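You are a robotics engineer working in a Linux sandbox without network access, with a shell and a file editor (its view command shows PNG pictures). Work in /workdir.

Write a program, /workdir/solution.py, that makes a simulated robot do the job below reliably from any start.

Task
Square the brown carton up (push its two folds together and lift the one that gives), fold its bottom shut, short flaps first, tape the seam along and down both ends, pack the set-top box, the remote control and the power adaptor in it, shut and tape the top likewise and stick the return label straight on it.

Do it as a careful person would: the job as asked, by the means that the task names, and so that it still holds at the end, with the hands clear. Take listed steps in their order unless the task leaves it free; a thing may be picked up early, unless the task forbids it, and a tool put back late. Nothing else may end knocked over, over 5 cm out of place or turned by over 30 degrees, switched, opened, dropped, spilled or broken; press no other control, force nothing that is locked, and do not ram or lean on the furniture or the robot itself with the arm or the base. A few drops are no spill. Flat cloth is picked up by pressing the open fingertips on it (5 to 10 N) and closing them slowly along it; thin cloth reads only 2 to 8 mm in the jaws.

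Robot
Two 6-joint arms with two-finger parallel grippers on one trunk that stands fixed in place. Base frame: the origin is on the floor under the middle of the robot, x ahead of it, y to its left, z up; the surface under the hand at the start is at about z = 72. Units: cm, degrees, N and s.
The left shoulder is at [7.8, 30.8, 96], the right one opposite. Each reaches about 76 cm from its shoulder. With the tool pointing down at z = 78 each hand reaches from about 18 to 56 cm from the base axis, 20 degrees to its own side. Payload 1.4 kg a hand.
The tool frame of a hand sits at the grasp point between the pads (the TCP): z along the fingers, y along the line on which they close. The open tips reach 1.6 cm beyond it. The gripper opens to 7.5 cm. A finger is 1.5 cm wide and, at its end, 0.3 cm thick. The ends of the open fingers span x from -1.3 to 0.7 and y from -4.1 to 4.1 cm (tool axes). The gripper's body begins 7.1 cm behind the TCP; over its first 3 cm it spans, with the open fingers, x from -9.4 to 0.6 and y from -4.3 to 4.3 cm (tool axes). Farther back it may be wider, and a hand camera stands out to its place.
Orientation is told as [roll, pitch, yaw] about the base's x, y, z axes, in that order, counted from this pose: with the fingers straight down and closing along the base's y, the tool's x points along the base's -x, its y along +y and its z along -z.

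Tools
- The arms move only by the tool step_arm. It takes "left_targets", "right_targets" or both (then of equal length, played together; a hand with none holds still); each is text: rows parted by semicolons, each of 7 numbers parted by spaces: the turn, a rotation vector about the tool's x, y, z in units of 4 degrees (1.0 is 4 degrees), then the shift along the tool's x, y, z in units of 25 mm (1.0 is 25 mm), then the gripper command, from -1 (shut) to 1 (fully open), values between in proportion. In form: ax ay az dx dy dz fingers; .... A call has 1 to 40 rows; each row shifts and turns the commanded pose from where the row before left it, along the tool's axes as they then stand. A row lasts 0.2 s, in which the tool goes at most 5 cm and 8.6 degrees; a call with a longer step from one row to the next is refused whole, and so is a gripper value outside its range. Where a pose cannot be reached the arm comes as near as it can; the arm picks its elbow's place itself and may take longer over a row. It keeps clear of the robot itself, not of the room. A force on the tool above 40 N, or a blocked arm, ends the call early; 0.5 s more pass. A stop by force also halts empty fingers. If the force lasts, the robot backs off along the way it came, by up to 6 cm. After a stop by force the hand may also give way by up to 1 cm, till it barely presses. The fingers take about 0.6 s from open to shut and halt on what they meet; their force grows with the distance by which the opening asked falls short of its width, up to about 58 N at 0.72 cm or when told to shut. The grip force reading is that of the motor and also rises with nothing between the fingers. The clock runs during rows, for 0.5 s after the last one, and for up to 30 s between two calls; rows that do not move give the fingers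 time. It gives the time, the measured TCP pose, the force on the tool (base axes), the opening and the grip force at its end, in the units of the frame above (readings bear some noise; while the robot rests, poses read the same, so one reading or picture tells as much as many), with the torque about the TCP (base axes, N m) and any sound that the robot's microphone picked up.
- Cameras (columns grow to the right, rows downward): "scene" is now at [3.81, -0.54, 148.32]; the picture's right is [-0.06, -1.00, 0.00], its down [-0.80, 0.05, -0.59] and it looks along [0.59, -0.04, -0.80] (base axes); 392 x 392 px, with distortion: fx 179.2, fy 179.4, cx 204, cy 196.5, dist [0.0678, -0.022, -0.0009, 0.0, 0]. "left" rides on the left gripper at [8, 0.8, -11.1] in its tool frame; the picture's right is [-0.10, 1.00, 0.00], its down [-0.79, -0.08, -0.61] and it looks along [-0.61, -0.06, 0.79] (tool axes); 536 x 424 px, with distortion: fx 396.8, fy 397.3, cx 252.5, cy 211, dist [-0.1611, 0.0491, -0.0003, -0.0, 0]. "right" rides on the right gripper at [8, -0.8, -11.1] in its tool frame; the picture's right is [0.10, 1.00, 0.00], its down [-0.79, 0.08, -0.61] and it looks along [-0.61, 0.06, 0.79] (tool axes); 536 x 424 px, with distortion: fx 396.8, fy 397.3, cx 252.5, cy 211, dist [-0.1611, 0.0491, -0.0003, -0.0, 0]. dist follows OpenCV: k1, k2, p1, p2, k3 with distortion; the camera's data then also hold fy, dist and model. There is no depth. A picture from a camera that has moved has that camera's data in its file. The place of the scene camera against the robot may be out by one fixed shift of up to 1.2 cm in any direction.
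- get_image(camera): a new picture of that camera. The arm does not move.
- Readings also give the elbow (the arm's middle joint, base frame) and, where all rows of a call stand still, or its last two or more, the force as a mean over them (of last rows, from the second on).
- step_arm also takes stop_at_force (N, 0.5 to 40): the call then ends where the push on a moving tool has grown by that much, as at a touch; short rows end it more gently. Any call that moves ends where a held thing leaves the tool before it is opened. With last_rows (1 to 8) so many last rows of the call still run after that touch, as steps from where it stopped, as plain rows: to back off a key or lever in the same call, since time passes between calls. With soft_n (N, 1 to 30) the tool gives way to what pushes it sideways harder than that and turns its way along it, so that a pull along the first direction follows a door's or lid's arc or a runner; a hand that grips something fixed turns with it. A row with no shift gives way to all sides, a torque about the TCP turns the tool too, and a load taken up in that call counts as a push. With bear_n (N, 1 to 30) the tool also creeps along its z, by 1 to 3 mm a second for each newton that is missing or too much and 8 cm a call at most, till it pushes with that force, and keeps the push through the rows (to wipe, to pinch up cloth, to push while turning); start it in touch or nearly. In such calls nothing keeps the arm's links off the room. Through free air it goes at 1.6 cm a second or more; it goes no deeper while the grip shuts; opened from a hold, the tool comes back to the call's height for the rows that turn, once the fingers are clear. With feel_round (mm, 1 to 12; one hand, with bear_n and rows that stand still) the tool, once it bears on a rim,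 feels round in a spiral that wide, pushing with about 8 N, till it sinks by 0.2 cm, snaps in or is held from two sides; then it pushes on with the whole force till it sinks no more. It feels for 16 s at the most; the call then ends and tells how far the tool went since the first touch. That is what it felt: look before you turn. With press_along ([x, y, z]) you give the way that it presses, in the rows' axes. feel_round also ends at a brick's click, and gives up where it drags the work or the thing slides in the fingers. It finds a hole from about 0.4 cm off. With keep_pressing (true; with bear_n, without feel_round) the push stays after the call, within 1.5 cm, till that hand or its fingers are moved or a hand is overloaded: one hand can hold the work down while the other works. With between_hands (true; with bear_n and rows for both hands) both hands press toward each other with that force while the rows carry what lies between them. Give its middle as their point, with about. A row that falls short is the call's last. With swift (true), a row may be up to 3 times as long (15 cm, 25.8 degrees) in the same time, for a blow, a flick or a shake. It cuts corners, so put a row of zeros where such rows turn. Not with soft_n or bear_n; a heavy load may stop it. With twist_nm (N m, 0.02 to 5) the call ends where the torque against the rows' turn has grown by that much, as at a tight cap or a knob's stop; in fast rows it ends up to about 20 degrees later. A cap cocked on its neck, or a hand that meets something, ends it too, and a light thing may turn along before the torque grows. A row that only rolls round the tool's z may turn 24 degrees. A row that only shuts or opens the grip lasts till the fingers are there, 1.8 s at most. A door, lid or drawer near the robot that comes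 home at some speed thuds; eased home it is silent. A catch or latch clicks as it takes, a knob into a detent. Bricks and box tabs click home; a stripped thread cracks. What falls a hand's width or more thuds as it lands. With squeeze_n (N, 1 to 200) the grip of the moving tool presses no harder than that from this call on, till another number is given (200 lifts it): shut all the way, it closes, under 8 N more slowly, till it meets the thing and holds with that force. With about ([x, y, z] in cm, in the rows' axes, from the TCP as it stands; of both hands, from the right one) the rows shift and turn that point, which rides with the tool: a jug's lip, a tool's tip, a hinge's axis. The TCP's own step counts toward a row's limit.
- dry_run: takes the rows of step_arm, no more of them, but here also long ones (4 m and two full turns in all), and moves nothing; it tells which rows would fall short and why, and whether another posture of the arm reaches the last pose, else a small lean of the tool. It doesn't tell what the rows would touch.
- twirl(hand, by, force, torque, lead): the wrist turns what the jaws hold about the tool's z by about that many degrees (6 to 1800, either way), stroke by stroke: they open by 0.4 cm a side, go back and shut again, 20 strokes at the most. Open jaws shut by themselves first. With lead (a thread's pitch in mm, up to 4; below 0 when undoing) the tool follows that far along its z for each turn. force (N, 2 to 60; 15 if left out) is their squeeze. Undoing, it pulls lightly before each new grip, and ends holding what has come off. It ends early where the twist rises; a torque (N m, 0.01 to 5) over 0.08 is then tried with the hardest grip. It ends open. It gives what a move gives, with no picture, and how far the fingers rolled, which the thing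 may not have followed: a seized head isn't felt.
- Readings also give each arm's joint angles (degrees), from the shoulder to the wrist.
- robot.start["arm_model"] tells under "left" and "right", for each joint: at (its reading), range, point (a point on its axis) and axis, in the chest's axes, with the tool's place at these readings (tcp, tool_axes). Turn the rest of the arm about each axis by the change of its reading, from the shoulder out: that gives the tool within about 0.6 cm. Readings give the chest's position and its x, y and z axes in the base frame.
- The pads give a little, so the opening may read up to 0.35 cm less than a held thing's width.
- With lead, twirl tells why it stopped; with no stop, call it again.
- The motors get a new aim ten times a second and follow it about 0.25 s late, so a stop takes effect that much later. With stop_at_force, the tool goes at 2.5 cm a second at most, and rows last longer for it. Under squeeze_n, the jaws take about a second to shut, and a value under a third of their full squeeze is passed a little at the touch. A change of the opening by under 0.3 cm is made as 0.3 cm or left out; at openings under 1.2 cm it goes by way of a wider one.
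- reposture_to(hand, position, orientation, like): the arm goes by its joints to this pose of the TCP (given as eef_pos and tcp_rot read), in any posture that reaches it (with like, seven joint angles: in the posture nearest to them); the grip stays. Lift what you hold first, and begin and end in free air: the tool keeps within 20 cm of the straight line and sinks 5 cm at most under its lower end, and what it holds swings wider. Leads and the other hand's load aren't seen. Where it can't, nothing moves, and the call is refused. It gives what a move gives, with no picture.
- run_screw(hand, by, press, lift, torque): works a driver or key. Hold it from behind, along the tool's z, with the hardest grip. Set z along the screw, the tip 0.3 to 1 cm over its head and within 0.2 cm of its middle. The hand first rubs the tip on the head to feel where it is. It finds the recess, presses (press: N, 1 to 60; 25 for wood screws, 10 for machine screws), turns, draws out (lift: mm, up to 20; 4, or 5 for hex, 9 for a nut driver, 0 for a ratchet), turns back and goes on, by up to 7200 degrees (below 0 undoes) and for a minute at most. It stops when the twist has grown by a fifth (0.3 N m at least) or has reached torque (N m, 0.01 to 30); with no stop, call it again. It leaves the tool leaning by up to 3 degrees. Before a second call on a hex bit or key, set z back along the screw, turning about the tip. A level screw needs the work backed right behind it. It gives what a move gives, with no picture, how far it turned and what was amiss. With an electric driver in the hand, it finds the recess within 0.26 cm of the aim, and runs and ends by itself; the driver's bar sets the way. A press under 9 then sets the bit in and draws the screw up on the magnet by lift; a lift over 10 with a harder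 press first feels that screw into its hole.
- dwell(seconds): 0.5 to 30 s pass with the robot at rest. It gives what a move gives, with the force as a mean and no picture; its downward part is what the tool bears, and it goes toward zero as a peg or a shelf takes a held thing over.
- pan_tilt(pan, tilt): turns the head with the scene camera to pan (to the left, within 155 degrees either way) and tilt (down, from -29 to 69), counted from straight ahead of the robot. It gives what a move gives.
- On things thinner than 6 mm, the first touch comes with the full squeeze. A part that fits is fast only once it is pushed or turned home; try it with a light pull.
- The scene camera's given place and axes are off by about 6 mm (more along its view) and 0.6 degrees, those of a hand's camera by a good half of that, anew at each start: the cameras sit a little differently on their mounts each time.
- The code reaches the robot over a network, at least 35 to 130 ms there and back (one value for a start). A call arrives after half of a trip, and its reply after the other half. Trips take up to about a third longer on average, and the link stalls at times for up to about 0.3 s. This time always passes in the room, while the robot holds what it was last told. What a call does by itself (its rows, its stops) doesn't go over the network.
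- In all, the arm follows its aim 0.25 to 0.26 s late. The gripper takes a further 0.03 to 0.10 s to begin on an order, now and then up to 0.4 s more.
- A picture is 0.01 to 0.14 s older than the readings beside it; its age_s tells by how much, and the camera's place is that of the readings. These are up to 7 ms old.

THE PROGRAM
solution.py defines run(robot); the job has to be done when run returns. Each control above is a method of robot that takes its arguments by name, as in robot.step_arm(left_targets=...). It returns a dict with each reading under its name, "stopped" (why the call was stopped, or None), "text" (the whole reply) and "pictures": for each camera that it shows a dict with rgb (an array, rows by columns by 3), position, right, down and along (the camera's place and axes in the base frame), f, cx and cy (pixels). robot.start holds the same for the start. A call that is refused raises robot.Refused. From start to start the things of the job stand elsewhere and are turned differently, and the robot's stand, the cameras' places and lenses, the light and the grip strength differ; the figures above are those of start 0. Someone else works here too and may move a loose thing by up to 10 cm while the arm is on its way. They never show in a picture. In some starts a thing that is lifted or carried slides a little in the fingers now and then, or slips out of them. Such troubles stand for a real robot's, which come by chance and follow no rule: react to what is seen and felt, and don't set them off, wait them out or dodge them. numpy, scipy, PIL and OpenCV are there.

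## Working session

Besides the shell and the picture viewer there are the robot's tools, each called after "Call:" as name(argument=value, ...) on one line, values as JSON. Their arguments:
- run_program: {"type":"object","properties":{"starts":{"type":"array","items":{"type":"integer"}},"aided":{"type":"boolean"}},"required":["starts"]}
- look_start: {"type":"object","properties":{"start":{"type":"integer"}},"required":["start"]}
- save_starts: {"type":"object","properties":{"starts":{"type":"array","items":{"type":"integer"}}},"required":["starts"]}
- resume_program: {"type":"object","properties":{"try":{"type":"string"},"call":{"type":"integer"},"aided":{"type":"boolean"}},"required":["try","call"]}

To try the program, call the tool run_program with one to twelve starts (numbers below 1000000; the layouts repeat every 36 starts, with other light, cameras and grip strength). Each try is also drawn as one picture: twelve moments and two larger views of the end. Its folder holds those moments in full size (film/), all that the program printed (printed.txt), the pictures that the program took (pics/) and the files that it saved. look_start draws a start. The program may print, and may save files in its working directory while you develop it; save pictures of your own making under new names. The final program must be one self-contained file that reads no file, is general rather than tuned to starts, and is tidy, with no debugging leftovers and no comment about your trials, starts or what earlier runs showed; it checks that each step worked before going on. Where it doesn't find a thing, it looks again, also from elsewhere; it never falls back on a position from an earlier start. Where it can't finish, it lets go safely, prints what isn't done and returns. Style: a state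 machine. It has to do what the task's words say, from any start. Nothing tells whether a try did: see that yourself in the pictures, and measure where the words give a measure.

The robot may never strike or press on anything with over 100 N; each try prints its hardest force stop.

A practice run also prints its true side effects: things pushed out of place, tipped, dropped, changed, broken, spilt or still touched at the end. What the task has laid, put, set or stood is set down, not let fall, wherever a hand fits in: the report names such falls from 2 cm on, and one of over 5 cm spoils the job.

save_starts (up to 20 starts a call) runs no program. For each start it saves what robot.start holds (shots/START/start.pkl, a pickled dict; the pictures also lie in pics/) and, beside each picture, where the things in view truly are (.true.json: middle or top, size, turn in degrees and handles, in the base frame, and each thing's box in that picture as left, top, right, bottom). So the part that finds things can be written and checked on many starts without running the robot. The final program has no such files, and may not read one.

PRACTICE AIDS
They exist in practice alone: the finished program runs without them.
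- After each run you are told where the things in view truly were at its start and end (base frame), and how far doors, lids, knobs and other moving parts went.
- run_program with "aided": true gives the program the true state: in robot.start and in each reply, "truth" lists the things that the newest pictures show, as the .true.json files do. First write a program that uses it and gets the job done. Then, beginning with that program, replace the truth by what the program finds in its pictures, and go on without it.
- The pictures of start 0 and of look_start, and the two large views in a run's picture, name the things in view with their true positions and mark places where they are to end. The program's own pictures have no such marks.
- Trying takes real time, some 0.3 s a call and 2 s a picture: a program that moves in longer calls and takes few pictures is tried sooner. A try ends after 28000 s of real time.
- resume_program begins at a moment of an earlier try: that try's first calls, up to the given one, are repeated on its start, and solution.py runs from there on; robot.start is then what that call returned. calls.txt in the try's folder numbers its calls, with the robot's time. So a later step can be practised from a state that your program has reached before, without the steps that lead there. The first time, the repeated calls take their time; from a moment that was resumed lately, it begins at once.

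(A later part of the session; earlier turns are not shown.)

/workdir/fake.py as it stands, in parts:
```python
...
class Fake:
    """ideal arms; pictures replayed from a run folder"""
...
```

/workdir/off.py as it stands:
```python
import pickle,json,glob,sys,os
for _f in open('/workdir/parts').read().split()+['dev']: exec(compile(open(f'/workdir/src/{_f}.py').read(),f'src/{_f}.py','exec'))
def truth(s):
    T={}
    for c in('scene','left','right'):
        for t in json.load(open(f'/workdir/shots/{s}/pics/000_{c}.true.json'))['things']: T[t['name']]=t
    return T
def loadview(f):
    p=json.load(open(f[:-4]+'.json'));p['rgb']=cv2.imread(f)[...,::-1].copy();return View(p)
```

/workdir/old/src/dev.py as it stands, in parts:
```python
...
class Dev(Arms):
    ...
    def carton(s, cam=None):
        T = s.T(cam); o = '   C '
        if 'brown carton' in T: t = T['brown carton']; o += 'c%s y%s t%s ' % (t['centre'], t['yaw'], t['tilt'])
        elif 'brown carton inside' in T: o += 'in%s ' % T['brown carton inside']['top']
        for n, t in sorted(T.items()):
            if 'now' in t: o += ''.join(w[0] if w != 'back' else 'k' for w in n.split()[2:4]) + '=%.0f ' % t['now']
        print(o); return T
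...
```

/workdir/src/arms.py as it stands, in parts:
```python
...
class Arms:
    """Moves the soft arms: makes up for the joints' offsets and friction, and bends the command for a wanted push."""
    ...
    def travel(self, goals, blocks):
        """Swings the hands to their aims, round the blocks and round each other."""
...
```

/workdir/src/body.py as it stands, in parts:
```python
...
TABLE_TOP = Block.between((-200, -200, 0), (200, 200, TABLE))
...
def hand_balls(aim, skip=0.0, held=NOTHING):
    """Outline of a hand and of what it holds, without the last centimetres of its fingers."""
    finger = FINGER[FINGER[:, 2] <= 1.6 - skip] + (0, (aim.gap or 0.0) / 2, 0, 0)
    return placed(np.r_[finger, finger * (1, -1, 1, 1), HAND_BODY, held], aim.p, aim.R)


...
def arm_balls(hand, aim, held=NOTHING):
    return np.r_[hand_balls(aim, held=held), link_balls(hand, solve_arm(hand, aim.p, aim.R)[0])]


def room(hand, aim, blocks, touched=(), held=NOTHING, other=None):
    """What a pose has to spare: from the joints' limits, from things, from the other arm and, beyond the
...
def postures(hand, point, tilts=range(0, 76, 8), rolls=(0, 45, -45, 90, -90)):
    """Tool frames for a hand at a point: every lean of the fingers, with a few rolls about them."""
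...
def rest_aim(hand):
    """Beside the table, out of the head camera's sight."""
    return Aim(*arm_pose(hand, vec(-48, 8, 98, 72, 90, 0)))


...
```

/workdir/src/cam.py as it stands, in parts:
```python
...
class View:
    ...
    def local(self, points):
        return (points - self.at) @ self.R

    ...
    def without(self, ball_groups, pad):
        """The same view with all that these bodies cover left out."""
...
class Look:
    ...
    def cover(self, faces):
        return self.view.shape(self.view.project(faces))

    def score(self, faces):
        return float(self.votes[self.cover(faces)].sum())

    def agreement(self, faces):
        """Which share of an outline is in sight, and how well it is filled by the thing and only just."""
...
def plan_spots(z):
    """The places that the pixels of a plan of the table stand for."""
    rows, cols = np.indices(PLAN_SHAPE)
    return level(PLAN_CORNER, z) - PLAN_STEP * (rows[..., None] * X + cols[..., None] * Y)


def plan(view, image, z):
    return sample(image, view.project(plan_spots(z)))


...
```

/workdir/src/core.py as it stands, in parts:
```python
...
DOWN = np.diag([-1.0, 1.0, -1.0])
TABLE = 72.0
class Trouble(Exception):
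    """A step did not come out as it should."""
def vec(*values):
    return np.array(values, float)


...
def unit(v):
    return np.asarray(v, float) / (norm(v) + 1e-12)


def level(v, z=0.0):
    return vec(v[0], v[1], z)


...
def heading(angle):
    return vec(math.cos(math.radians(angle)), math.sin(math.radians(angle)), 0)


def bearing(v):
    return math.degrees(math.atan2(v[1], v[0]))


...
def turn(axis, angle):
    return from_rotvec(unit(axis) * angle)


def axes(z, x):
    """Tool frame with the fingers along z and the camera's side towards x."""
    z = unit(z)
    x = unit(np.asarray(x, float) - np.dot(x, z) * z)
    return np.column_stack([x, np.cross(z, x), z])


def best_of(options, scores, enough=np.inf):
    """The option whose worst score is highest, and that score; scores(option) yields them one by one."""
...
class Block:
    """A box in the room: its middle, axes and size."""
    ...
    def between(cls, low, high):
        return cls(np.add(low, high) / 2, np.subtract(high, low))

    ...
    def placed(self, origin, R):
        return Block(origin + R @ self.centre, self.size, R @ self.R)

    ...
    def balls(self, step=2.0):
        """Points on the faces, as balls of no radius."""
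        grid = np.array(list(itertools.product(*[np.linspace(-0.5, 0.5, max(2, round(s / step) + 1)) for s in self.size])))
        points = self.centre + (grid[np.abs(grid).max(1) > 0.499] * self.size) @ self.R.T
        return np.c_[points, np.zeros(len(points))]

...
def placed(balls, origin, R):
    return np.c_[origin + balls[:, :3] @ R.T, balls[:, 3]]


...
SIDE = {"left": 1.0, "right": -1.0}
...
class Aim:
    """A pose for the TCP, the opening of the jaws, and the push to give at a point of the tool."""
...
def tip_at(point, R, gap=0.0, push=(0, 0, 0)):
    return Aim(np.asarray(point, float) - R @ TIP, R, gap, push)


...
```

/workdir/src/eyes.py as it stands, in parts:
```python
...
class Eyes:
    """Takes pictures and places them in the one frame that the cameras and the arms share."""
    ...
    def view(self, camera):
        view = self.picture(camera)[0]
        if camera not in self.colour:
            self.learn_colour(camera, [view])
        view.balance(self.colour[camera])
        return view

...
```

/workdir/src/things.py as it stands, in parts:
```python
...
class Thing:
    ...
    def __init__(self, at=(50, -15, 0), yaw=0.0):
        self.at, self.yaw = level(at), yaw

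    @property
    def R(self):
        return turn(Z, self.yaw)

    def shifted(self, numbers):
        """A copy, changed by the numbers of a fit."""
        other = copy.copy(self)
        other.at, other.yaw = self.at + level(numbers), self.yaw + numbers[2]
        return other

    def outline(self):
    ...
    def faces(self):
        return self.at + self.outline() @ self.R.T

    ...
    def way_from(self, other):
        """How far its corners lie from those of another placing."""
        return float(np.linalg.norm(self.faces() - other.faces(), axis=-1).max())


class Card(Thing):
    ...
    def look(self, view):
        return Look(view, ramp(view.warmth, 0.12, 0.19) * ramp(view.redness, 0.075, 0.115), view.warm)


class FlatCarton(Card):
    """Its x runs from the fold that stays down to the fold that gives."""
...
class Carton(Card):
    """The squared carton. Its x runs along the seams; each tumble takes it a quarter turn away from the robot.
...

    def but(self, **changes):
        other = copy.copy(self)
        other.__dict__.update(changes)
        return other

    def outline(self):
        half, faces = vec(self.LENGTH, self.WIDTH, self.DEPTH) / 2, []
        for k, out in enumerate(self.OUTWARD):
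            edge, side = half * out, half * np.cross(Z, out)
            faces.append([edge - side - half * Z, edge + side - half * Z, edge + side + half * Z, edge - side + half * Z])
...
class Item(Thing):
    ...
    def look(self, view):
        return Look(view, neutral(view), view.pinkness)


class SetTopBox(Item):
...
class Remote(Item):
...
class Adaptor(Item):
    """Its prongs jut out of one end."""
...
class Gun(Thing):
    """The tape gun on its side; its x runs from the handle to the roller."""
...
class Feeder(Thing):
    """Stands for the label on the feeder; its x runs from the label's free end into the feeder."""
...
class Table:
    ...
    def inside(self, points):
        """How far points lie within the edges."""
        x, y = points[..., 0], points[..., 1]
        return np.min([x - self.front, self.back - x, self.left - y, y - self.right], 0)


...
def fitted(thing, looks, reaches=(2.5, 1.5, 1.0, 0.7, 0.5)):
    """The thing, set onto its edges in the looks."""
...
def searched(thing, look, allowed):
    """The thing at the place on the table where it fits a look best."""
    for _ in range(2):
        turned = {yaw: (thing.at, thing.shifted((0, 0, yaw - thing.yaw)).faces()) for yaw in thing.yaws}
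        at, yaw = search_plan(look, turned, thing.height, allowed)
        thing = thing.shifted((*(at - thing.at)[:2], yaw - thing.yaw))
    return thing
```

```bash
cd /workdir && cat > src/bench.py <<'E'


# ---------------------------------------------------------------- knowing where things are

class Moved(Trouble):
    """A thing is no longer where it was when the move was planned."""


class Bench:
    """What is known of the table and the things on it, and the ways to look at them and get to them."""

    def __init__(self, robot):
        self.arms = Arms(robot)
        self.eyes = Eyes(self.arms)
        self.table, self.carton, self.gun, self.feeder = None, FlatCarton(), Gun(), Feeder()
        self.items = [SetTopBox(), Remote(), Adaptor()]

    def things(self):
        return [self.carton, self.gun, self.feeder, *(item for item in self.items if item.floor == TABLE)]

    def obstacles(self, *but):
        if self.table is None:
            return [Block.between((0, -200, 0), (200, 200, TABLE + 10))]
        beyond = Block.between((self.table.front + 5, -200, 0), (200, self.table.right - 8, TABLE + 14))
        return [TABLE_TOP, self.table.leaflet, beyond] + [b for thing in self.things() if thing not in but for b in thing.blocks()]

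    def rest(self, *hands):
        self.arms.travel({hand: rest_aim(hand) for hand in hands or SIDE}, self.obstacles())

    def looks(self, thing, views):
        """How a thing shows in views, with the other things that could be taken for it left out."""
        if isinstance(thing, Card):
            others = [self.gun.blocks()[1]] if self.gun.known else []
        else:
            others = [block for other in self.things() if other.known and other is not thing for block in other.blocks()
                      if not isinstance(other, FlatCarton)]
        if isinstance(thing, (Item, Feeder)):
            others.append(self.table.leaflet)
        return [thing.look(view.without([block.balls(50) for block in others], 0.2)) for view in views]

    def best_fit(self, guesses, views):
        """Of some guesses at a thing, the one that fits the views best, near its place or anywhere; and how well."""
        allowed, found = self.table.inside(plan_spots(TABLE)) > -1, []
        for guess in guesses:
            starts = [guess] * guess.known + [searched(guess, look, allowed) for look in self.looks(guess, views[:1])]
            for k, start in enumerate(starts):
                if k == 0 or start.way_from(guess) > 2:
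                    looks = self.looks(guess, views) if start.way_from(guess) < 15 else [start.look(l.view) for l in self.looks(guess, views)]
                    thing = fitted(start, looks)
                    seen, filled = np.array([look.agreement(thing.faces()) for look in looks]).T
                    found.append((sum(look.score(thing.faces()) for look in looks), seen @ filled / max(seen.sum(), 0.5), thing))
        return max(found, key=lambda entry: entry[0])[:0:-1]

    def locate(self, thing, views):
        """Brings what is known of a thing up to date; tells how far it was off."""
        found, quality = self.best_fit([thing], views)
        if quality < 0.5:
            raise Trouble(f"the {thing.name} is not to be seen")
        way = found.way_from(thing)
        vars(thing).update(vars(found), known=True)
        return way

    def views(self, *hands):
        return [self.eyes.view(camera) for camera in ("scene", *hands)]

    def come_to(self, thing, aims, but=()):
        """Brings the hands to their aims near a thing and looks once more at it."""
        self.arms.travel(aims, self.obstacles(*but))
        if self.locate(thing, self.views(*aims)) > 2.5:
            raise Moved(f"the {thing.name} has been moved")

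    def frames(self, options, trials, blocks, enough=1.2):
        """For each hand the first tool frame with enough room, else the best; and the room that is left.

        trials(hand, R) lists the aims of a move, each with the blocks that the fingertips touch then."""
        chosen, stands, least = {}, itertools.repeat(None), np.inf
        for hand, frames in options.items():
            chosen[hand], spare = best_of(frames, lambda R: (room(hand, aim, blocks, touched, other=other)
                                                             for (aim, touched), other in zip(trials(hand, R), stands)), enough)
            stands, least = [arm_balls(hand, aim) for aim, _ in trials(hand, chosen[hand])], min(least, spare)
        return chosen, least
E
python - <<'E'
s=open('/workdir/src/things.py').read()
s=s.replace('''        self.at, self.yaw = level(at), yaw

    @property
    def R''','''        self.at, self.yaw, self.known = level(at), yaw, False

    @property
    def R''')
s=s.replace('''    def but(self, **changes):
        other = copy.copy(self)
        other.__dict__.update(changes)
        return other

''','')
s=s.replace('''    def shifted(self, numbers):
        """A copy, changed by the numbers of a fit."""
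        other = copy.copy(self)
        other.at, other.yaw = self.at + level(numbers), self.yaw + numbers[2]
        return other
''','''    def but(self, **changes):
        other = copy.copy(self)
        vars(other).update(changes)
        return other

    def shifted(self, numbers):
        """A copy, changed by the numbers of a fit."""
        return self.but(at=self.at + level(numbers), yaw=self.yaw + numbers[2])
''')
open('/workdir/src/things.py','w').write(s)
s=open('/workdir/src/cam.py').read()
s=s.replace('''        return float(self.votes[self.cover(faces)].sum())''','''        """The votes within an outline, in square centimetres."""
        return float(self.votes[self.cover(faces)].sum() * (np.median(self.view.local(faces)[..., 2]) / self.view.focal[0]) ** 2)''')
open('/workdir/src/cam.py','w').write(s)
E
cat > src/ways.py <<'E'


# ---------------------------------------------------------------- the ways of the hands round the carton

def leaning(out, angle, side=X, side_angle=0.0):
    """The way of fingers that point down, with the wrist leant towards out and towards side."""
    return unit(-Z - math.tan(math.radians(angle)) * out - math.tan(math.radians(side_angle)) * side)


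def squaring_aim(hand, flat, pitch, slide, angle, push=0.0, raised=0.0):
    """A fingertip at one fold of the flat carton as the other fold rises by an angle and the whole slides along."""
    along = heading(flat.yaw)
    rise = 15 * heading(angle)
    chord = unit(vec(22, 0, 0) + rise)
    start = flat.at + TABLE * Z + (slide * np.interp(angle, (35, 50, 70, 90, 100), (0, 0.25, 0.58, 0.92, 1)) - 18.5) * along
    lift = np.interp(angle, (20, 35, 90, 112), (0, 0.8, 0.8, 0.3))
    if hand == "left":
        lean, tip = np.interp(angle, (50, 70, 90, 112), (30, 35, 45, 52)), start - 0.3 * along + (0.3 + lift) * Z
        force = push * chord[0] * along + (push * chord[1] if lift else -3 * (push > 0)) * Z
    else:
        lean, tip = np.interp(angle, (114, 137), (20, 8)), start + (22.5 + rise[0]) * along + max(rise[1] + lift - 0.4, 0.1) * Z
        force = -push * (chord[0] * along + chord[1] * Z)
    R = turn(Z, flat.yaw + 90) @ turn(X, -lean) @ turn(Y, -pitch) @ DOWN
    return tip_at(tip + raised * Z, R, push=force)


def clamp_aim(hand, R, spot, half, push=0.0):
    """A fingertip on an end wall. A spot is the point between the tips and the carton's yaw; R is told for a yaw of 0."""
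    out = SIDE[hand] * heading(spot[1])
    return tip_at(spot[0] + half * out, turn(Z, spot[1]) @ R, push=-push * out)


def tumble_spots(carton, to, yaw):
    """The way of the fingertips that tips the carton over its far edge, to land at a place and yaw."""
    near, height, far, beyond = ((3.3, 4.5, 12.4, 7.8), (4.5, 11.0, 7.8, 12.4), (3.0, 4.5, 5.2, 7.8))[carton.tumbles]
    along, away = heading(yaw), heading(yaw - 90)
    spots = [(level(carton.at, TABLE + height) - near * carton.away, carton.yaw)]
    first, last = level(carton.at, TABLE) + far * carton.away, level(to, TABLE) - beyond * away
    for angle in (20, 40, 55, 70, 80, 92):
        share = min(1, angle / 55)
        now = carton.yaw + share * (yaw - carton.yaw)
        lever = turn(heading(now), angle) @ (height * Z - (near + far) * heading(now - 90))
        spots.append((first + share * (last - first) + lever - 0.3 * (angle > 50) * Z, now))
    return spots


def flap_aim(carton, k, R, angle, off=0.0, push=0.0):
    """A fingertip on the outer face of a flap, near its free edge."""
    hinge, out, length = carton.hinge(k)
    cos, sin, _ = heading(angle)
    normal = cos * out + sin * Z
    thickness = 0.25 + 0.8 * abs(R[:, 0] @ normal) + 0.3 * abs(R[:, 1] @ normal)
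    return tip_at(hinge + (length - 1.8) * (cos * Z - sin * out) + (off + thickness) * normal, R, push=-push * normal)


def flap_block(carton, k, angle, inward):
    """A flap, made thicker on its inner or its outer side."""
    hinge, out, length = carton.hinge(k)
    cos, sin, _ = heading(angle)
    R = np.column_stack([cos * out + sin * Z, np.cross(Z, out), cos * Z - sin * out])
    return Block(hinge + R @ (-1 if inward else 0.7, 0, length / 2), (2, carton.WIDTH if k < 2 else carton.LENGTH, length), R)


ROLLER, HANDLE = vec(14.15, -5.1, 0), vec(-5, -1.7, -0.3)
GUN_GRASP = axes(leaning(-X, 15), X)
GUN_BALLS = placed(Gun.BALLS, -GUN_GRASP.T @ HANDLE, GUN_GRASP.T)
TAPE_START = ((-15, 0, -10, 0, 0), (-12.4, 0, -10, 4, 0), (-12.4, 4.8, -10, 4, 0), (-12, 6.3, -10, 1, 0), (-11, 6.6, -8, 0, 0),
              (-10.3, 6.3, -8, 0, 2), (-10, 6.3, -8, 0, 5), (1, 6.3, 0, 0, 6))
TAPE_END = ((7, 6.3, 10, 0, 6), (10.8, 6.3, 22, 0, 5), (11, 6.3, 30, 0, 0), (12.6, 5.6, 40, 0, 0), (12.4, 4.5, 45, -2, 0),
            (12.4, 4.3, 45, -4, 0), (12.4, 0, 47, -4, 0))
TAPE_CUT = ((12.4, 0, 42, -4, 0), (12.4, 0, 37, -4, 0), (12.6, 0, 37, 0, 0), (15, 0.5, 37, 0, 0), (15, 9, 30, 0, 0))


def roller_aim(carton, along, up, lean, forward=0.0, down=0.0):
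    """The hand that has the gun's roller at a point from the carton's middle, the handle leant along the seam."""
    cos, sin, _ = heading(lean)
    gun = np.column_stack([-cos * Z - sin * carton.along, sin * Z - cos * carton.along, -carton.away])
    grip, R = gun @ (HANDLE - ROLLER), gun @ GUN_GRASP
    return Aim(carton.centre + along * carton.along + up * Z + grip, R, 0.0, forward * carton.along - down * Z, -R.T @ grip)


def straddle_aim(carton, R, up, push=0.0):
    """Open fingers on both long flaps, by the end of the seam."""
    return tip_at(carton.rim + 8.5 * carton.along + up * Z, R, np.interp(up, (0.7, 3.7), (4.5, 5.5)), -push * Z)


def steady_aim(carton, R, up, push=0.0):
    """A fingertip on the far flap, out of the gun's way."""
    return tip_at(carton.rim + 6 * carton.along + 5.8 * carton.away + (0.4 + up) * Z, R, push=-push * Z)
E
cat > src/plans.py <<'E'


# ---------------------------------------------------------------- choosing postures

class Planner(Bench):
    """Chooses the hands' postures for the steps; each plan tells how much room it leaves."""

    def plan_squaring(self, flat):
        """The hands' pitches and how far the carton is to slide."""
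        blocks, plans = self.obstacles(self.carton)[1:], []

        def spares(hand, pitch, slide):
            away = 3 * SIDE[hand] * heading(flat.yaw)
            aims = [squaring_aim(hand, flat, pitch, slide, angle) for angle in (0, 112, 70, 137)[:3 if hand == "left" else 4]]
            for aim in aims + [aims[0].but(-0.6 * away), aims[1].but(Z - away * (hand == "left"))]:
                yield min(room(hand, aim, blocks), hand_balls(aim, 3)[:, 2].min() - TABLE + 0.5)

        for slide in (9, 6, 12):
            found = {hand: best_of((0, 10, 20, 30), lambda pitch: spares(hand, pitch, slide), 1.2) for hand in SIDE}
            plans.append(({hand: pitch for hand, (pitch, _) in found.items()}, slide, min(1.2, *(s for _, s in found.values()))))
        return max(plans, key=lambda plan: plan[2])

    def plan_clamp(self, spots):
        def trials(hand, R):
            for k, half, up in [(k, 11.6, 0) for k in (-1, 0, *range(1, len(spots) - 1))] + [(k, 14, up) for k in (0, -1) for up in (0, 6)]:
                slab = Block(level(spots[k][0], TABLE + 12.5), (Carton.LENGTH, 40, 25), turn(Z, spots[k][1]))
                yield clamp_aim(hand, R, spots[k], half).but(up * Z), [slab]

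        point, yaw = spots[0]
        options = {hand: (turn(Z, -yaw) @ R for R in postures(hand, point + 11 * SIDE[hand] * heading(yaw), range(24, 76, 8))
                          if SIDE[hand] * R[:, 2] @ heading(yaw) < -0.3) for hand in SIDE}
        return self.frames(options, trials, self.obstacles(self.carton))

    def plan_folding(self, carton, flaps, deepest):
        """flaps tells which hand folds which flap."""
        def trials(hand, R):
            k = flaps[hand]
            standing = [flap_block(carton, j, 0, False) for j in (2, 3) if k < 2]
            for angle in (deepest, 0, 45, 90):
                hinge, out, _ = carton.hinge(k)
                wall = Block(hinge - 5 * Z - out, (2, carton.WIDTH if k < 2 else carton.LENGTH, 10), turn(Z, bearing(out)))
                yield flap_aim(carton, k, R, angle), [flap_block(carton, k, angle, True), wall, *standing]
            yield flap_aim(carton, k, R, 0, 2.5).but(3 * Z), [flap_block(carton, k, 0, True), *standing]

        options = {hand: [R for R in postures(hand, carton.hinge(k)[0], range(20, 70, 7), (0, 30, -30, 60, -60, 90, -90))
                          if -0.85 < R[:, 2] @ carton.hinge(k)[1] / -R[2, 2] < -0.3] for hand, k in flaps.items()}
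        return self.frames(options, trials, self.obstacles(self.carton))

    def plan_taping(self, carton):
        """The left hand's frames while it straddles the seam and while it steadies the carton."""
        blocks, body = self.obstacles(self.carton, self.gun), [Block(carton.centre, (carton.LENGTH, carton.WIDTH, carton.DEPTH), carton.R)]
        way = [roller_aim(carton, *row) for row in TAPE_START + TAPE_END + TAPE_CUT]
        gun_room = min(min(room("right", aim, blocks, held=GUN_BALLS), room("right", aim, body)) for aim in way)
        stands, half = [arm_balls("right", aim, GUN_BALLS) for aim in way], len(TAPE_START) - 1
        along = carton.along
        options = [axes(leaning(along, pitch, carton.away, side), along) for side in (0, 8, -8) for pitch in (42, 50, 58)]
        straddle, first = best_of(options, lambda R: (room("left", straddle_aim(carton, R, up), blocks, body, other=stands[k])
                                                      for up, k in ((0.5, half), (7, 0), (4, half))), 1.0)
        steady, second = best_of(postures("left", carton.rim, range(36, 76, 8), (0, 30, -30, 60, -60, 90, -90)),
                                 lambda R: (room("left", steady_aim(carton, R, 0.3), blocks, body, other=stand)
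                                            for stand in stands[:half - 1:-2]), 1.2)
        return straddle, steady, (gun_room, first, second)
E
echo "core body arms cam things eyes bench ways plans" > parts
python - <<'E'
from fake import *
P=Planner(Fake(14));P.obstacles=lambda *a:[TABLE_TOP]
t0=time.time()
for psi in (110,120,130,140):
    print('psi',psi,' y=-8,-16,-24,-32   tape(gun,straddle,steady) short long')
    for x in (42,47,52):
        o='%d '%x
        for y in (-8,-16,-24,-32):
            r=[]
            for tb in (1,3):
                c=Carton((x,y),psi).but(tumbles=tb)
                r.append((*P.plan_taping(c)[2],P.plan_folding(c,{'left':1,'right':0},135)[1],P.plan_folding(c,{'left':3,'right':2},92)[1]))
            o+=' | '+' '.join('%4.1f'%min(v,1.2) for v in np.min(r,0))
        print(o,flush=True)
print(time.time()-t0)
E
```

```text
psi 110  y=-8,-16,-24,-32   tape(gun,straddle,steady) short long
42  |  1.2  1.2 -1.0 -0.1  1.1 |  1.2  1.2 -1.0 -0.3  0.9 |  1.2  1.2  0.1 -0.6 -0.3 |  1.2  1.2  0.2 -1.7 -2.6
47  |  1.2  1.2 -1.0 -0.7  0.3 |  1.2  1.2 -1.0 -0.4 -0.5 |  1.2  1.2 -1.0 -1.0 -1.0 |  1.2  1.2 -1.1 -3.4 -9.7
52  |  1.2  1.2 -1.0 -0.6 -0.7 |  1.2  1.2 -1.0 -0.4 -6.1 |  1.2  1.1 -1.0 -1.4 -7.2 |  1.2  0.5 -1.0 -5.2 -13.6
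psi 120  y=-8,-16,-24,-32   tape(gun,straddle,steady) short long
42  |  1.2  1.2 -0.0 -0.5  1.2 |  1.2  1.2  1.2 -0.4  1.1 |  1.2  1.2  1.2 -0.7  0.9 |  0.5  1.2  1.2 -1.5  0.0
47  |  1.2  1.2 -1.0 -0.4  1.2 |  1.2  1.2  0.4 -0.3  0.4 |  1.2  1.2  1.2 -1.1 -0.4 |  1.2  1.2  0.2 -3.6 -4.5
52  |  1.2  1.2 -1.0 -0.8  0.6 |  1.2  1.2 -0.4 -0.9 -0.3 |  1.2  1.2  0.2 -1.5 -2.6 |  1.2  1.0 -1.1 -6.9 -8.5
psi 130  y=-8,-16,-24,-32   tape(gun,straddle,steady) short long
42  |  1.2  1.2  1.2 -0.5  1.1 |  1.2  1.2  1.2 -0.6  1.2 |  1.1  1.2  1.2 -0.7  1.2 | -4.7  1.2  1.2 -1.7  0.2
47  |  1.2  1.2  1.2 -0.9  1.0 |  1.2  1.2  1.2 -0.7  1.2 |  1.2  1.2  1.2 -1.5  0.7 | -3.8  1.2  1.2 -3.6 -0.4
52  |  1.2  1.2  1.2 -0.9  0.9 |  1.2  1.2  1.2 -1.0  0.5 |  1.2  1.2  1.2 -1.6 -0.0 | -6.2  1.2  0.3 -6.9 -4.7
psi 140  y=-8,-16,-24,-32   tape(gun,straddle,steady) short long
42  | -0.7  1.2  1.2 -0.6  1.0 | -0.6  1.2  1.2 -0.7  1.2 | -4.1  1.2  1.2 -0.8  1.2 | -6.7  1.2  1.2 -1.6  1.2
47  |  1.2  1.2  1.2 -1.0  1.2 |  1.2  1.2  1.2 -1.6  1.1 | -3.5  1.2  1.2 -1.1  1.2 | -8.5  1.2  1.2 -5.4  0.2
52  |  1.2  1.2  1.2 -0.9  1.2 | -0.0  1.2  1.2 -1.5  1.2 | -6.6  1.2  1.2 -1.6  0.2 | -12.3  0.9  1.2 -8.2 -1.0
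90.52932071685791
```

```bash
cd /workdir; ls; cat parts; cat mk.sh; wc -l src/*.py; ls ex runs | head -100
```

```text
cal.py
cal2.py
cal3.py
cal4.py
clr.py
crop.py
ex
fake.py
g1.py
id.py
kfit.py
kin0.py
last.sh
lay.py
mk.sh
mont.py
off.py
old
parts
pics
r1.py
r2.py
runs
s1.py
s2.py
s3.py
shots
solution.py
src
start0
summ.py
t_find.py
t_ik.py
tab.py
tipcrop.py
v
core body arms cam things eyes bench ways plans
#!/bin/bash
# mk.sh ex/file.py [run:mark]
(for f in $(cat parts) dev; do cat src/$f.py; done; cat $1) > solution.py
if [ -n "$2" ]; then f=$(ls runs/${2%%:*}*/mark_${2##*:}.pkl); echo "RESUME = '$(base64 -w0 $f)'" >> solution.py; grep -h "MARK ${2##*:} " $(dirname $f)/printed.txt; fi
  150 src/arms.py
   81 src/bench.py
  122 src/body.py
  206 src/cam.py
  225 src/core.py
   43 src/dev.py
  117 src/eyes.py
   62 src/plans.py
  250 src/things.py
   89 src/ways.py
 1345 total
ex:
c1.py
d1.py
e1.py
e2.py
e3.py
e4.py
e5.py
e6.py
e7.py
e8.py
e9.py
g1.py
g2.py
g3.py
k1.py
k2.py
l1.py
lib.py
t1.py
t2.py
t3.py
t4.py
t5.py

runs:
002_start1
004_start4
005_start4
006_start4
007_start24
008_start24
009_start32
010_start32
011_start32
012_start32
013_start32
014_start0
015_start4
016_start12
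016_start17
017_start14
018_start14
019_start14
020_start14
021_start14
022_start14
023_start14
024_start14
025_start14
026_start14
027_start14
028_start14
029_start14
030_start14
031_start14
032_start14
033_start14
034_start14
035_start14
036_start14
037_start14
037_start28
037_start8
038_start14
039_start13
039_start14
039_start22
039_start25
040_start0
040_start16
040_start20
040_start24
040_start27
040_start3
040_start32
040_start7
```

```bash
cd /workdir; cat src/core.py src/body.py
```

```text
"""Erects, fills, tapes and labels a carton with two soft arms. Units: cm, degrees, N."""
import copy
import itertools
import math

import cv2
import numpy as np
from scipy.optimize import least_squares
from scipy.sparse.csgraph import dijkstra
from scipy.spatial.distance import cdist
from scipy.spatial.transform import Rotation

# ---------------------------------------------------------------- geometry

X, Y, Z = np.eye(3)
DOWN = np.diag([-1.0, 1.0, -1.0])
TABLE = 72.0


class Trouble(Exception):
    """A step did not come out as it should."""


def vec(*values):
    return np.array(values, float)


def norm(v):
    return math.sqrt(np.dot(v, v))


def unit(v):
    return np.asarray(v, float) / (norm(v) + 1e-12)


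def level(v, z=0.0):
    return vec(v[0], v[1], z)


def wrap(angle, period=360.0):
    return (angle + period / 2) % period - period / 2


def heading(angle):
    return vec(math.cos(math.radians(angle)), math.sin(math.radians(angle)), 0)


def bearing(v):
    return math.degrees(math.atan2(v[1], v[0]))


def from_rotvec(v):
    return cv2.Rodrigues(np.radians(v))[0]


def rotvec(R):
    return np.degrees(Rotation.from_matrix(R).as_rotvec())


def turn(axis, angle):
    return from_rotvec(unit(axis) * angle)


def axes(z, x):
    """Tool frame with the fingers along z and the camera's side towards x."""
    z = unit(z)
    x = unit(np.asarray(x, float) - np.dot(x, z) * z)
    return np.column_stack([x, np.cross(z, x), z])


def best_of(options, scores, enough=np.inf):
    """The option whose worst score is highest, and that score; scores(option) yields them one by one."""
    best, top = None, -np.inf
    for option in options:
        worst = np.inf
        for score in scores(option):
            worst = min(worst, score)
            if worst <= top:
                break
        if worst > top:
            best, top = option, worst
            if top >= enough:
                break
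    return best, top


class Block:
    """A box in the room: its middle, axes and size."""

    CORNERS = np.array(list(itertools.product((-0.5, 0.5), repeat=3)))
    FACES = [(0, 1, 3, 2), (4, 5, 7, 6), (0, 1, 5, 4), (2, 3, 7, 6), (0, 2, 6, 4), (1, 3, 7, 5)]

    def __init__(self, centre, size, R=np.eye(3)):
        self.centre, self.size, self.R = np.asarray(centre, float), np.asarray(size, float), R

    @classmethod
    def between(cls, low, high):
        return cls(np.add(low, high) / 2, np.subtract(high, low))

    @property
    def yaw(self):
        return bearing(self.R[:, 0])

    def placed(self, origin, R):
        return Block(origin + R @ self.centre, self.size, R @ self.R)

    def faces(self):
        return (self.centre + (self.CORNERS * self.size) @ self.R.T)[self.FACES, :]

    def balls(self, step=2.0):
        """Points on the faces, as balls of no radius."""
        grid = np.array(list(itertools.product(*[np.linspace(-0.5, 0.5, max(2, round(s / step) + 1)) for s in self.size])))
        points = self.centre + (grid[np.abs(grid).max(1) > 0.499] * self.size) @ self.R.T
        return np.c_[points, np.zeros(len(points))]

    def gaps(self, balls):
        """How far each ball (x, y, z, radius) lies outside."""
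        d = np.abs((balls[:, :3] - self.centre) @ self.R) - self.size / 2
        return np.sqrt((np.maximum(d, 0) ** 2).sum(1)) + np.minimum(d.max(1), 0) - balls[:, 3]


def placed(balls, origin, R):
    return np.c_[origin + balls[:, :3] @ R.T, balls[:, 3]]


def clearance(balls, blocks):
    return min((float(block.gaps(balls).min()) for block in blocks), default=99.0)


def apart(a, b):
    return float((cdist(a[:, :3], b[:, :3]) - a[:, 3:] - b[:, 3]).min())


# ---------------------------------------------------------------- the arms' build

SIDE = {"left": 1.0, "right": -1.0}
OTHER = {"left": "right", "right": "left"}
LIMITS = np.array([[-148, 173], [-88, 118], [2, 175], [-88, 88], [2, 178], [-118, 118]], float)
SHOULDER = vec(6, -30, 96)
MIRROR = np.diag([1.0, -1.0, 1.0])
TOOL_ZERO = np.array([[1.0, 0, 0], [0, 0, 1], [0, -1, 0]])
UPPER_ARM, FOREARM, WRIST = 26.4, math.hypot(6.0, 24.5), 7.4
FOREARM_BEND = math.degrees(math.atan2(6.0, 24.5))
TIP = vec(-0.3, 0, 1.6)


def shoulder(hand):
    return SHOULDER * (1, -SIDE[hand], 1)


def solve_arm(hand, p, R):
    """The six joint angles of a pose and their least margin to a limit in degrees (below 0: out of reach)."""
    if hand == "left":
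        p, R = MIRROR @ p, MIRROR @ R @ MIRROR
    w = p - 16.63 * R[:, 2] - 4.4 * R[:, 0] - SHOULDER
    swing = math.atan2(w[1], w[0])
    c, s = math.cos(swing), math.sin(swing)
    M = np.array([[c, s, 0], [-s, c, 0], [0, 0, 1]]) @ R @ TOOL_ZERO.T
    pitch = math.atan2(M[0, 1], M[2, 1])
    r, h = math.hypot(w[0], w[1]) - 2.0 - WRIST * math.sin(pitch), w[2] - WRIST * math.cos(pitch)
    d = math.hypot(r, h)
    bend = math.acos(max(-1.0, min(1.0, (d * d - UPPER_ARM ** 2 - FOREARM ** 2) / (2 * UPPER_ARM * FOREARM))))
    lift = math.degrees(math.atan2(r, h) - math.atan2(FOREARM * math.sin(bend), UPPER_ARM + FOREARM * math.cos(bend)))
    elbow = math.degrees(bend) + FOREARM_BEND
    q = vec(math.degrees(swing), lift, elbow, wrap(math.degrees(pitch) - lift - elbow),
            math.degrees(math.acos(max(-1.0, min(1.0, M[1, 1])))), math.degrees(math.atan2(M[1, 0], -M[1, 2])))
    return q, float(min((q - LIMITS[:, 0]).min(), (LIMITS[:, 1] - q).min(), 6.0 * (UPPER_ARM + FOREARM - d)))


def arm_joints(hand, q):
    """Where the shoulder, the elbow, its outer corner and the two wrist joints lie."""
    swing, a, b, c = np.radians((q[0], q[1], q[1] + q[2], q[1] + q[2] + q[3]))
    r, h = np.cumsum([(2.0, 0.0), (UPPER_ARM * math.sin(a), UPPER_ARM * math.cos(a)), (-6 * math.cos(b), 6 * math.sin(b)),
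                      (24.5 * math.sin(b), 24.5 * math.cos(b)), (WRIST * math.sin(c), WRIST * math.cos(c))], 0).T
    return shoulder(hand) + np.c_[r * math.cos(swing), -SIDE[hand] * r * math.sin(swing), h]


def arm_pose(hand, q):
    """Pose of the TCP at these joint angles."""
    R = turn(Z, q[0]) @ turn(Y, q[1] + q[2] + q[3]) @ turn(X, q[4]) @ turn(Y, q[5]) @ TOOL_ZERO
    if hand == "left":
        R = MIRROR @ R @ MIRROR
    return arm_joints(hand, q)[-1] + 16.63 * R[:, 2] + 4.4 * R[:, 0], R


def jacobian(hand, q):
    """Shift (cm) and turn (degrees) of the TCP for each degree of each joint."""
    p, R = arm_pose(hand, q)
    moved = [arm_pose(hand, q + 0.01 * e) for e in np.eye(6)]
    return np.array([np.r_[p2 - p, rotvec(R2 @ R.T)] for p2, R2 in moved]).T / 0.01


class Aim:
    """A pose for the TCP, the opening of the jaws, and the push to give at a point of the tool."""

    def __init__(self, p, R, gap=None, push=(0, 0, 0), at=TIP):
        self.p, self.R, self.gap = np.asarray(p, float), R, gap
        self.push, self.at = np.asarray(push, float), np.asarray(at, float)

    @property
    def tip(self):
        return self.p + self.R @ TIP

    @property
    def point(self):
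        return self.p + self.R @ self.at

    def but(self, shift=(0, 0, 0), gap=None, push=None):
        return Aim(self.p + shift, self.R, self.gap if gap is None else gap, self.push if push is None else push, self.at)

    def slack(self, shift=(0, 0, 0), gap=None):
        return self.but(shift, gap, (0, 0, 0))

    def towards(self, other, share):
        R = self.R @ from_rotvec(share * rotvec(self.R.T @ other.R))
        p = (1 - share) * (self.p + self.R @ other.at) + share * other.point - R @ other.at
        return Aim(p, R, other.gap, (1 - share) * self.push + share * other.push, other.at)


def tip_at(point, R, gap=0.0, push=(0, 0, 0)):
    return Aim(np.asarray(point, float) - R @ TIP, R, gap, push)


def margin(hand, aim):
    return solve_arm(hand, aim.p, aim.R)[1]


# ---------------------------------------------------------------- room for the arms

def finger_balls():
    depth = np.arange(0, 7.4, 1.2)
    back, thick = np.interp(depth, (0, 5.5, 7.3), (-1.2, -4.5, -9)), np.interp(depth, (0, 2, 7), (0.3, 0.7, 3))
    return np.array([(x, y, 1.6 - d, 0) for d, b, t in zip(depth, back, thick)
                     for x in np.linspace(b, 0.7, round((0.7 - b) / 2) + 1) for y in (0, t)])


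FINGER = finger_balls()
PALM = Block.between((-9.4, -5, -10), (0.6, 5, -7.1)).balls(3.0)
HAND_BODY = np.r_[PALM, Block.between((6.7, -2, -12.6), (9.5, 2, -9.8)).balls(3.0),
                  np.linspace((-4.4, 0, -13, 3.8), (-4.4, 0, -17, 3.8), 2), np.linspace((0, 0, -16, 0.5), (6, 0, -12.5, 0.5), 4)]
LINK_RADIUS = 4.2
LEVERS = np.radians((55, 55, 42, 24, 20, 12))
STAND = Block.between((-30, -50, 0), (16.5, 50, 85.5))
TRUNK = [Block((0, y, 96), (27, 17, 30)) for y in (-30, 30)] + [Block((0, 0, 120), (12, 14, 80))]
TABLE_TOP = Block.between((-200, -200, 0), (200, 200, TABLE))
NOTHING = np.zeros((0, 4))


def hand_balls(aim, skip=0.0, held=NOTHING):
    """Outline of a hand and of what it holds, without the last centimetres of its fingers."""
    finger = FINGER[FINGER[:, 2] <= 1.6 - skip] + (0, (aim.gap or 0.0) / 2, 0, 0)
    return placed(np.r_[finger, finger * (1, -1, 1, 1), HAND_BODY, held], aim.p, aim.R)


def link_balls(hand, q):
    joints = arm_joints(hand, q)
    points = np.r_[np.linspace(joints[0], joints[1], 5)[2:], np.linspace(joints[2], joints[3], 6), joints[4:]]
    return np.c_[points, np.full(len(points), LINK_RADIUS)]


def arm_balls(hand, aim, held=NOTHING):
    return np.r_[hand_balls(aim, held=held), link_balls(hand, solve_arm(hand, aim.p, aim.R)[0])]


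def room(hand, aim, blocks, touched=(), held=NOTHING, other=None):
    """What a pose has to spare: from the joints' limits, from things, from the other arm and, beyond the
    fingertips, from what they touch."""
    q, reach = solve_arm(hand, aim.p, aim.R)
    spare = min(reach / 5 - 0.4, 2.5)
    if spare < -0.4:
        return spare - 3
    own, links = hand_balls(aim, held=held), link_balls(hand, q)
    spare = min(spare, clearance(own, TRUNK), clearance(np.r_[own, links], [STAND, *blocks]) - 0.3)
    if spare > -1 and len(touched):
        balls = np.r_[hand_balls(aim, 2.0), links]
        scale = 8 / np.minimum(np.abs((balls[:, :3] - aim.tip) @ aim.R[:, 2]) + (balls[:, 3] > 0) * 8 + 0.1, 8)
        spare = min(spare, *((block.gaps(balls) * scale).min() for block in touched))
    if spare > -1 and other is not None:
        spare = min(spare, apart(np.r_[own, links], other) - 1.5)
    return float(spare)


def postures(hand, point, tilts=range(0, 76, 8), rolls=(0, 45, -45, 90, -90)):
    """Tool frames for a hand at a point: every lean of the fingers, with a few rolls about them."""
    back = unit(level(shoulder(hand) - point))
    upright = axes(-Z, back)
    for tilt in tilts:
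        for way in np.arange(0, 360, max(12, 500 / (tilt + 1))):
            leaning = turn(turn(Z, way) @ np.cross(Z, back), tilt) @ upright
            for roll in rolls:
                yield leaning @ turn(Z, roll)


def rest_aim(hand):
    """Beside the table, out of the head camera's sight."""
    return Aim(*arm_pose(hand, vec(-48, 8, 98, 72, 90, 0)))


def find_way(hand, start, goal, spare):
    """Joint angles to swing through from one aim to another; spare(aim) tells the room at a pose."""
    ends = [solve_arm(hand, aim.p, aim.R)[0] for aim in (start, goal)]
    tight = [spare(start), spare(goal)]

    def free(q):
        aim = Aim(*arm_pose(hand, q), start.gap)
        need = min(1.8, *(s - 0.3 + 0.06 * np.abs(q - end) @ LEVERS for s, end in zip(tight, ends)))
        return spare(aim) >= need

    def passable(a, b):
        count = math.ceil(np.abs(a - b) @ LEVERS / 3.5) + 1
        return all(free(a + (b - a) * k / count) for k in sorted(range(1, count), key=lambda k: -(k & -k)))

    if passable(*ends):
        return ends[1:]
    rest = rest_aim(hand)
    seeds = ends + [solve_arm(hand, rest.p, rest.R)[0]]
    for aim, away in itertools.product((start, goal), (5, 11)):
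        seeds += [solve_arm(hand, aim.p + away * way, aim.R)[0] for way in (Z, -aim.R[:, 2], unit(Z - aim.R[:, 2]))]
    nodes, known, rng = ends + [q for q in seeds[2:] if free(q)], {}, np.random.default_rng(0)
    for spread in (8, 14, 22, 30):
        guesses = rng.dirichlet(np.full(len(seeds), 0.15), 45) @ seeds + rng.normal(0, spread, (45, 6)) - (0, spread, 0, 0, 0, 0)
        nodes += [q for q in guesses if free(q)]
        cost = cdist(nodes * LEVERS, nodes * LEVERS) + 6
        for (i, j), good in known.items():
            cost[i, j] = cost[j, i] = cost[i, j] * good
        for _ in range(70):
            before, path = dijkstra(cost, indices=0, return_predecessors=True)[1], [1]
            while path[0] > 0:
                path.insert(0, before[path[0]])
            if path[0] < 0:
                break
            for i, j in zip(path, path[1:]):
                if (i, j) not in known:
                    known[i, j] = passable(nodes[i], nodes[j])
                if not known[i, j]:
                    cost[i, j] = cost[j, i] = 0
                    break
            else:
                return [nodes[i] for i in path[1:]]
    raise Trouble(f"no free way for the {hand} arm")


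def arm_parts(hand, aim):
    """The fingers, the palm, the rest of the hand and the links, each a group of balls with a convex outline."""
    balls, n = hand_balls(aim), len(FINGER)
    links = np.r_[[(*shoulder(hand), 5.0)], link_balls(hand, solve_arm(hand, aim.p, aim.R)[0])]
    return np.split(balls, (n, 2 * n, 2 * n + len(PALM))) + [links[k:k + 2] for k in range(len(links) - 1)]
```

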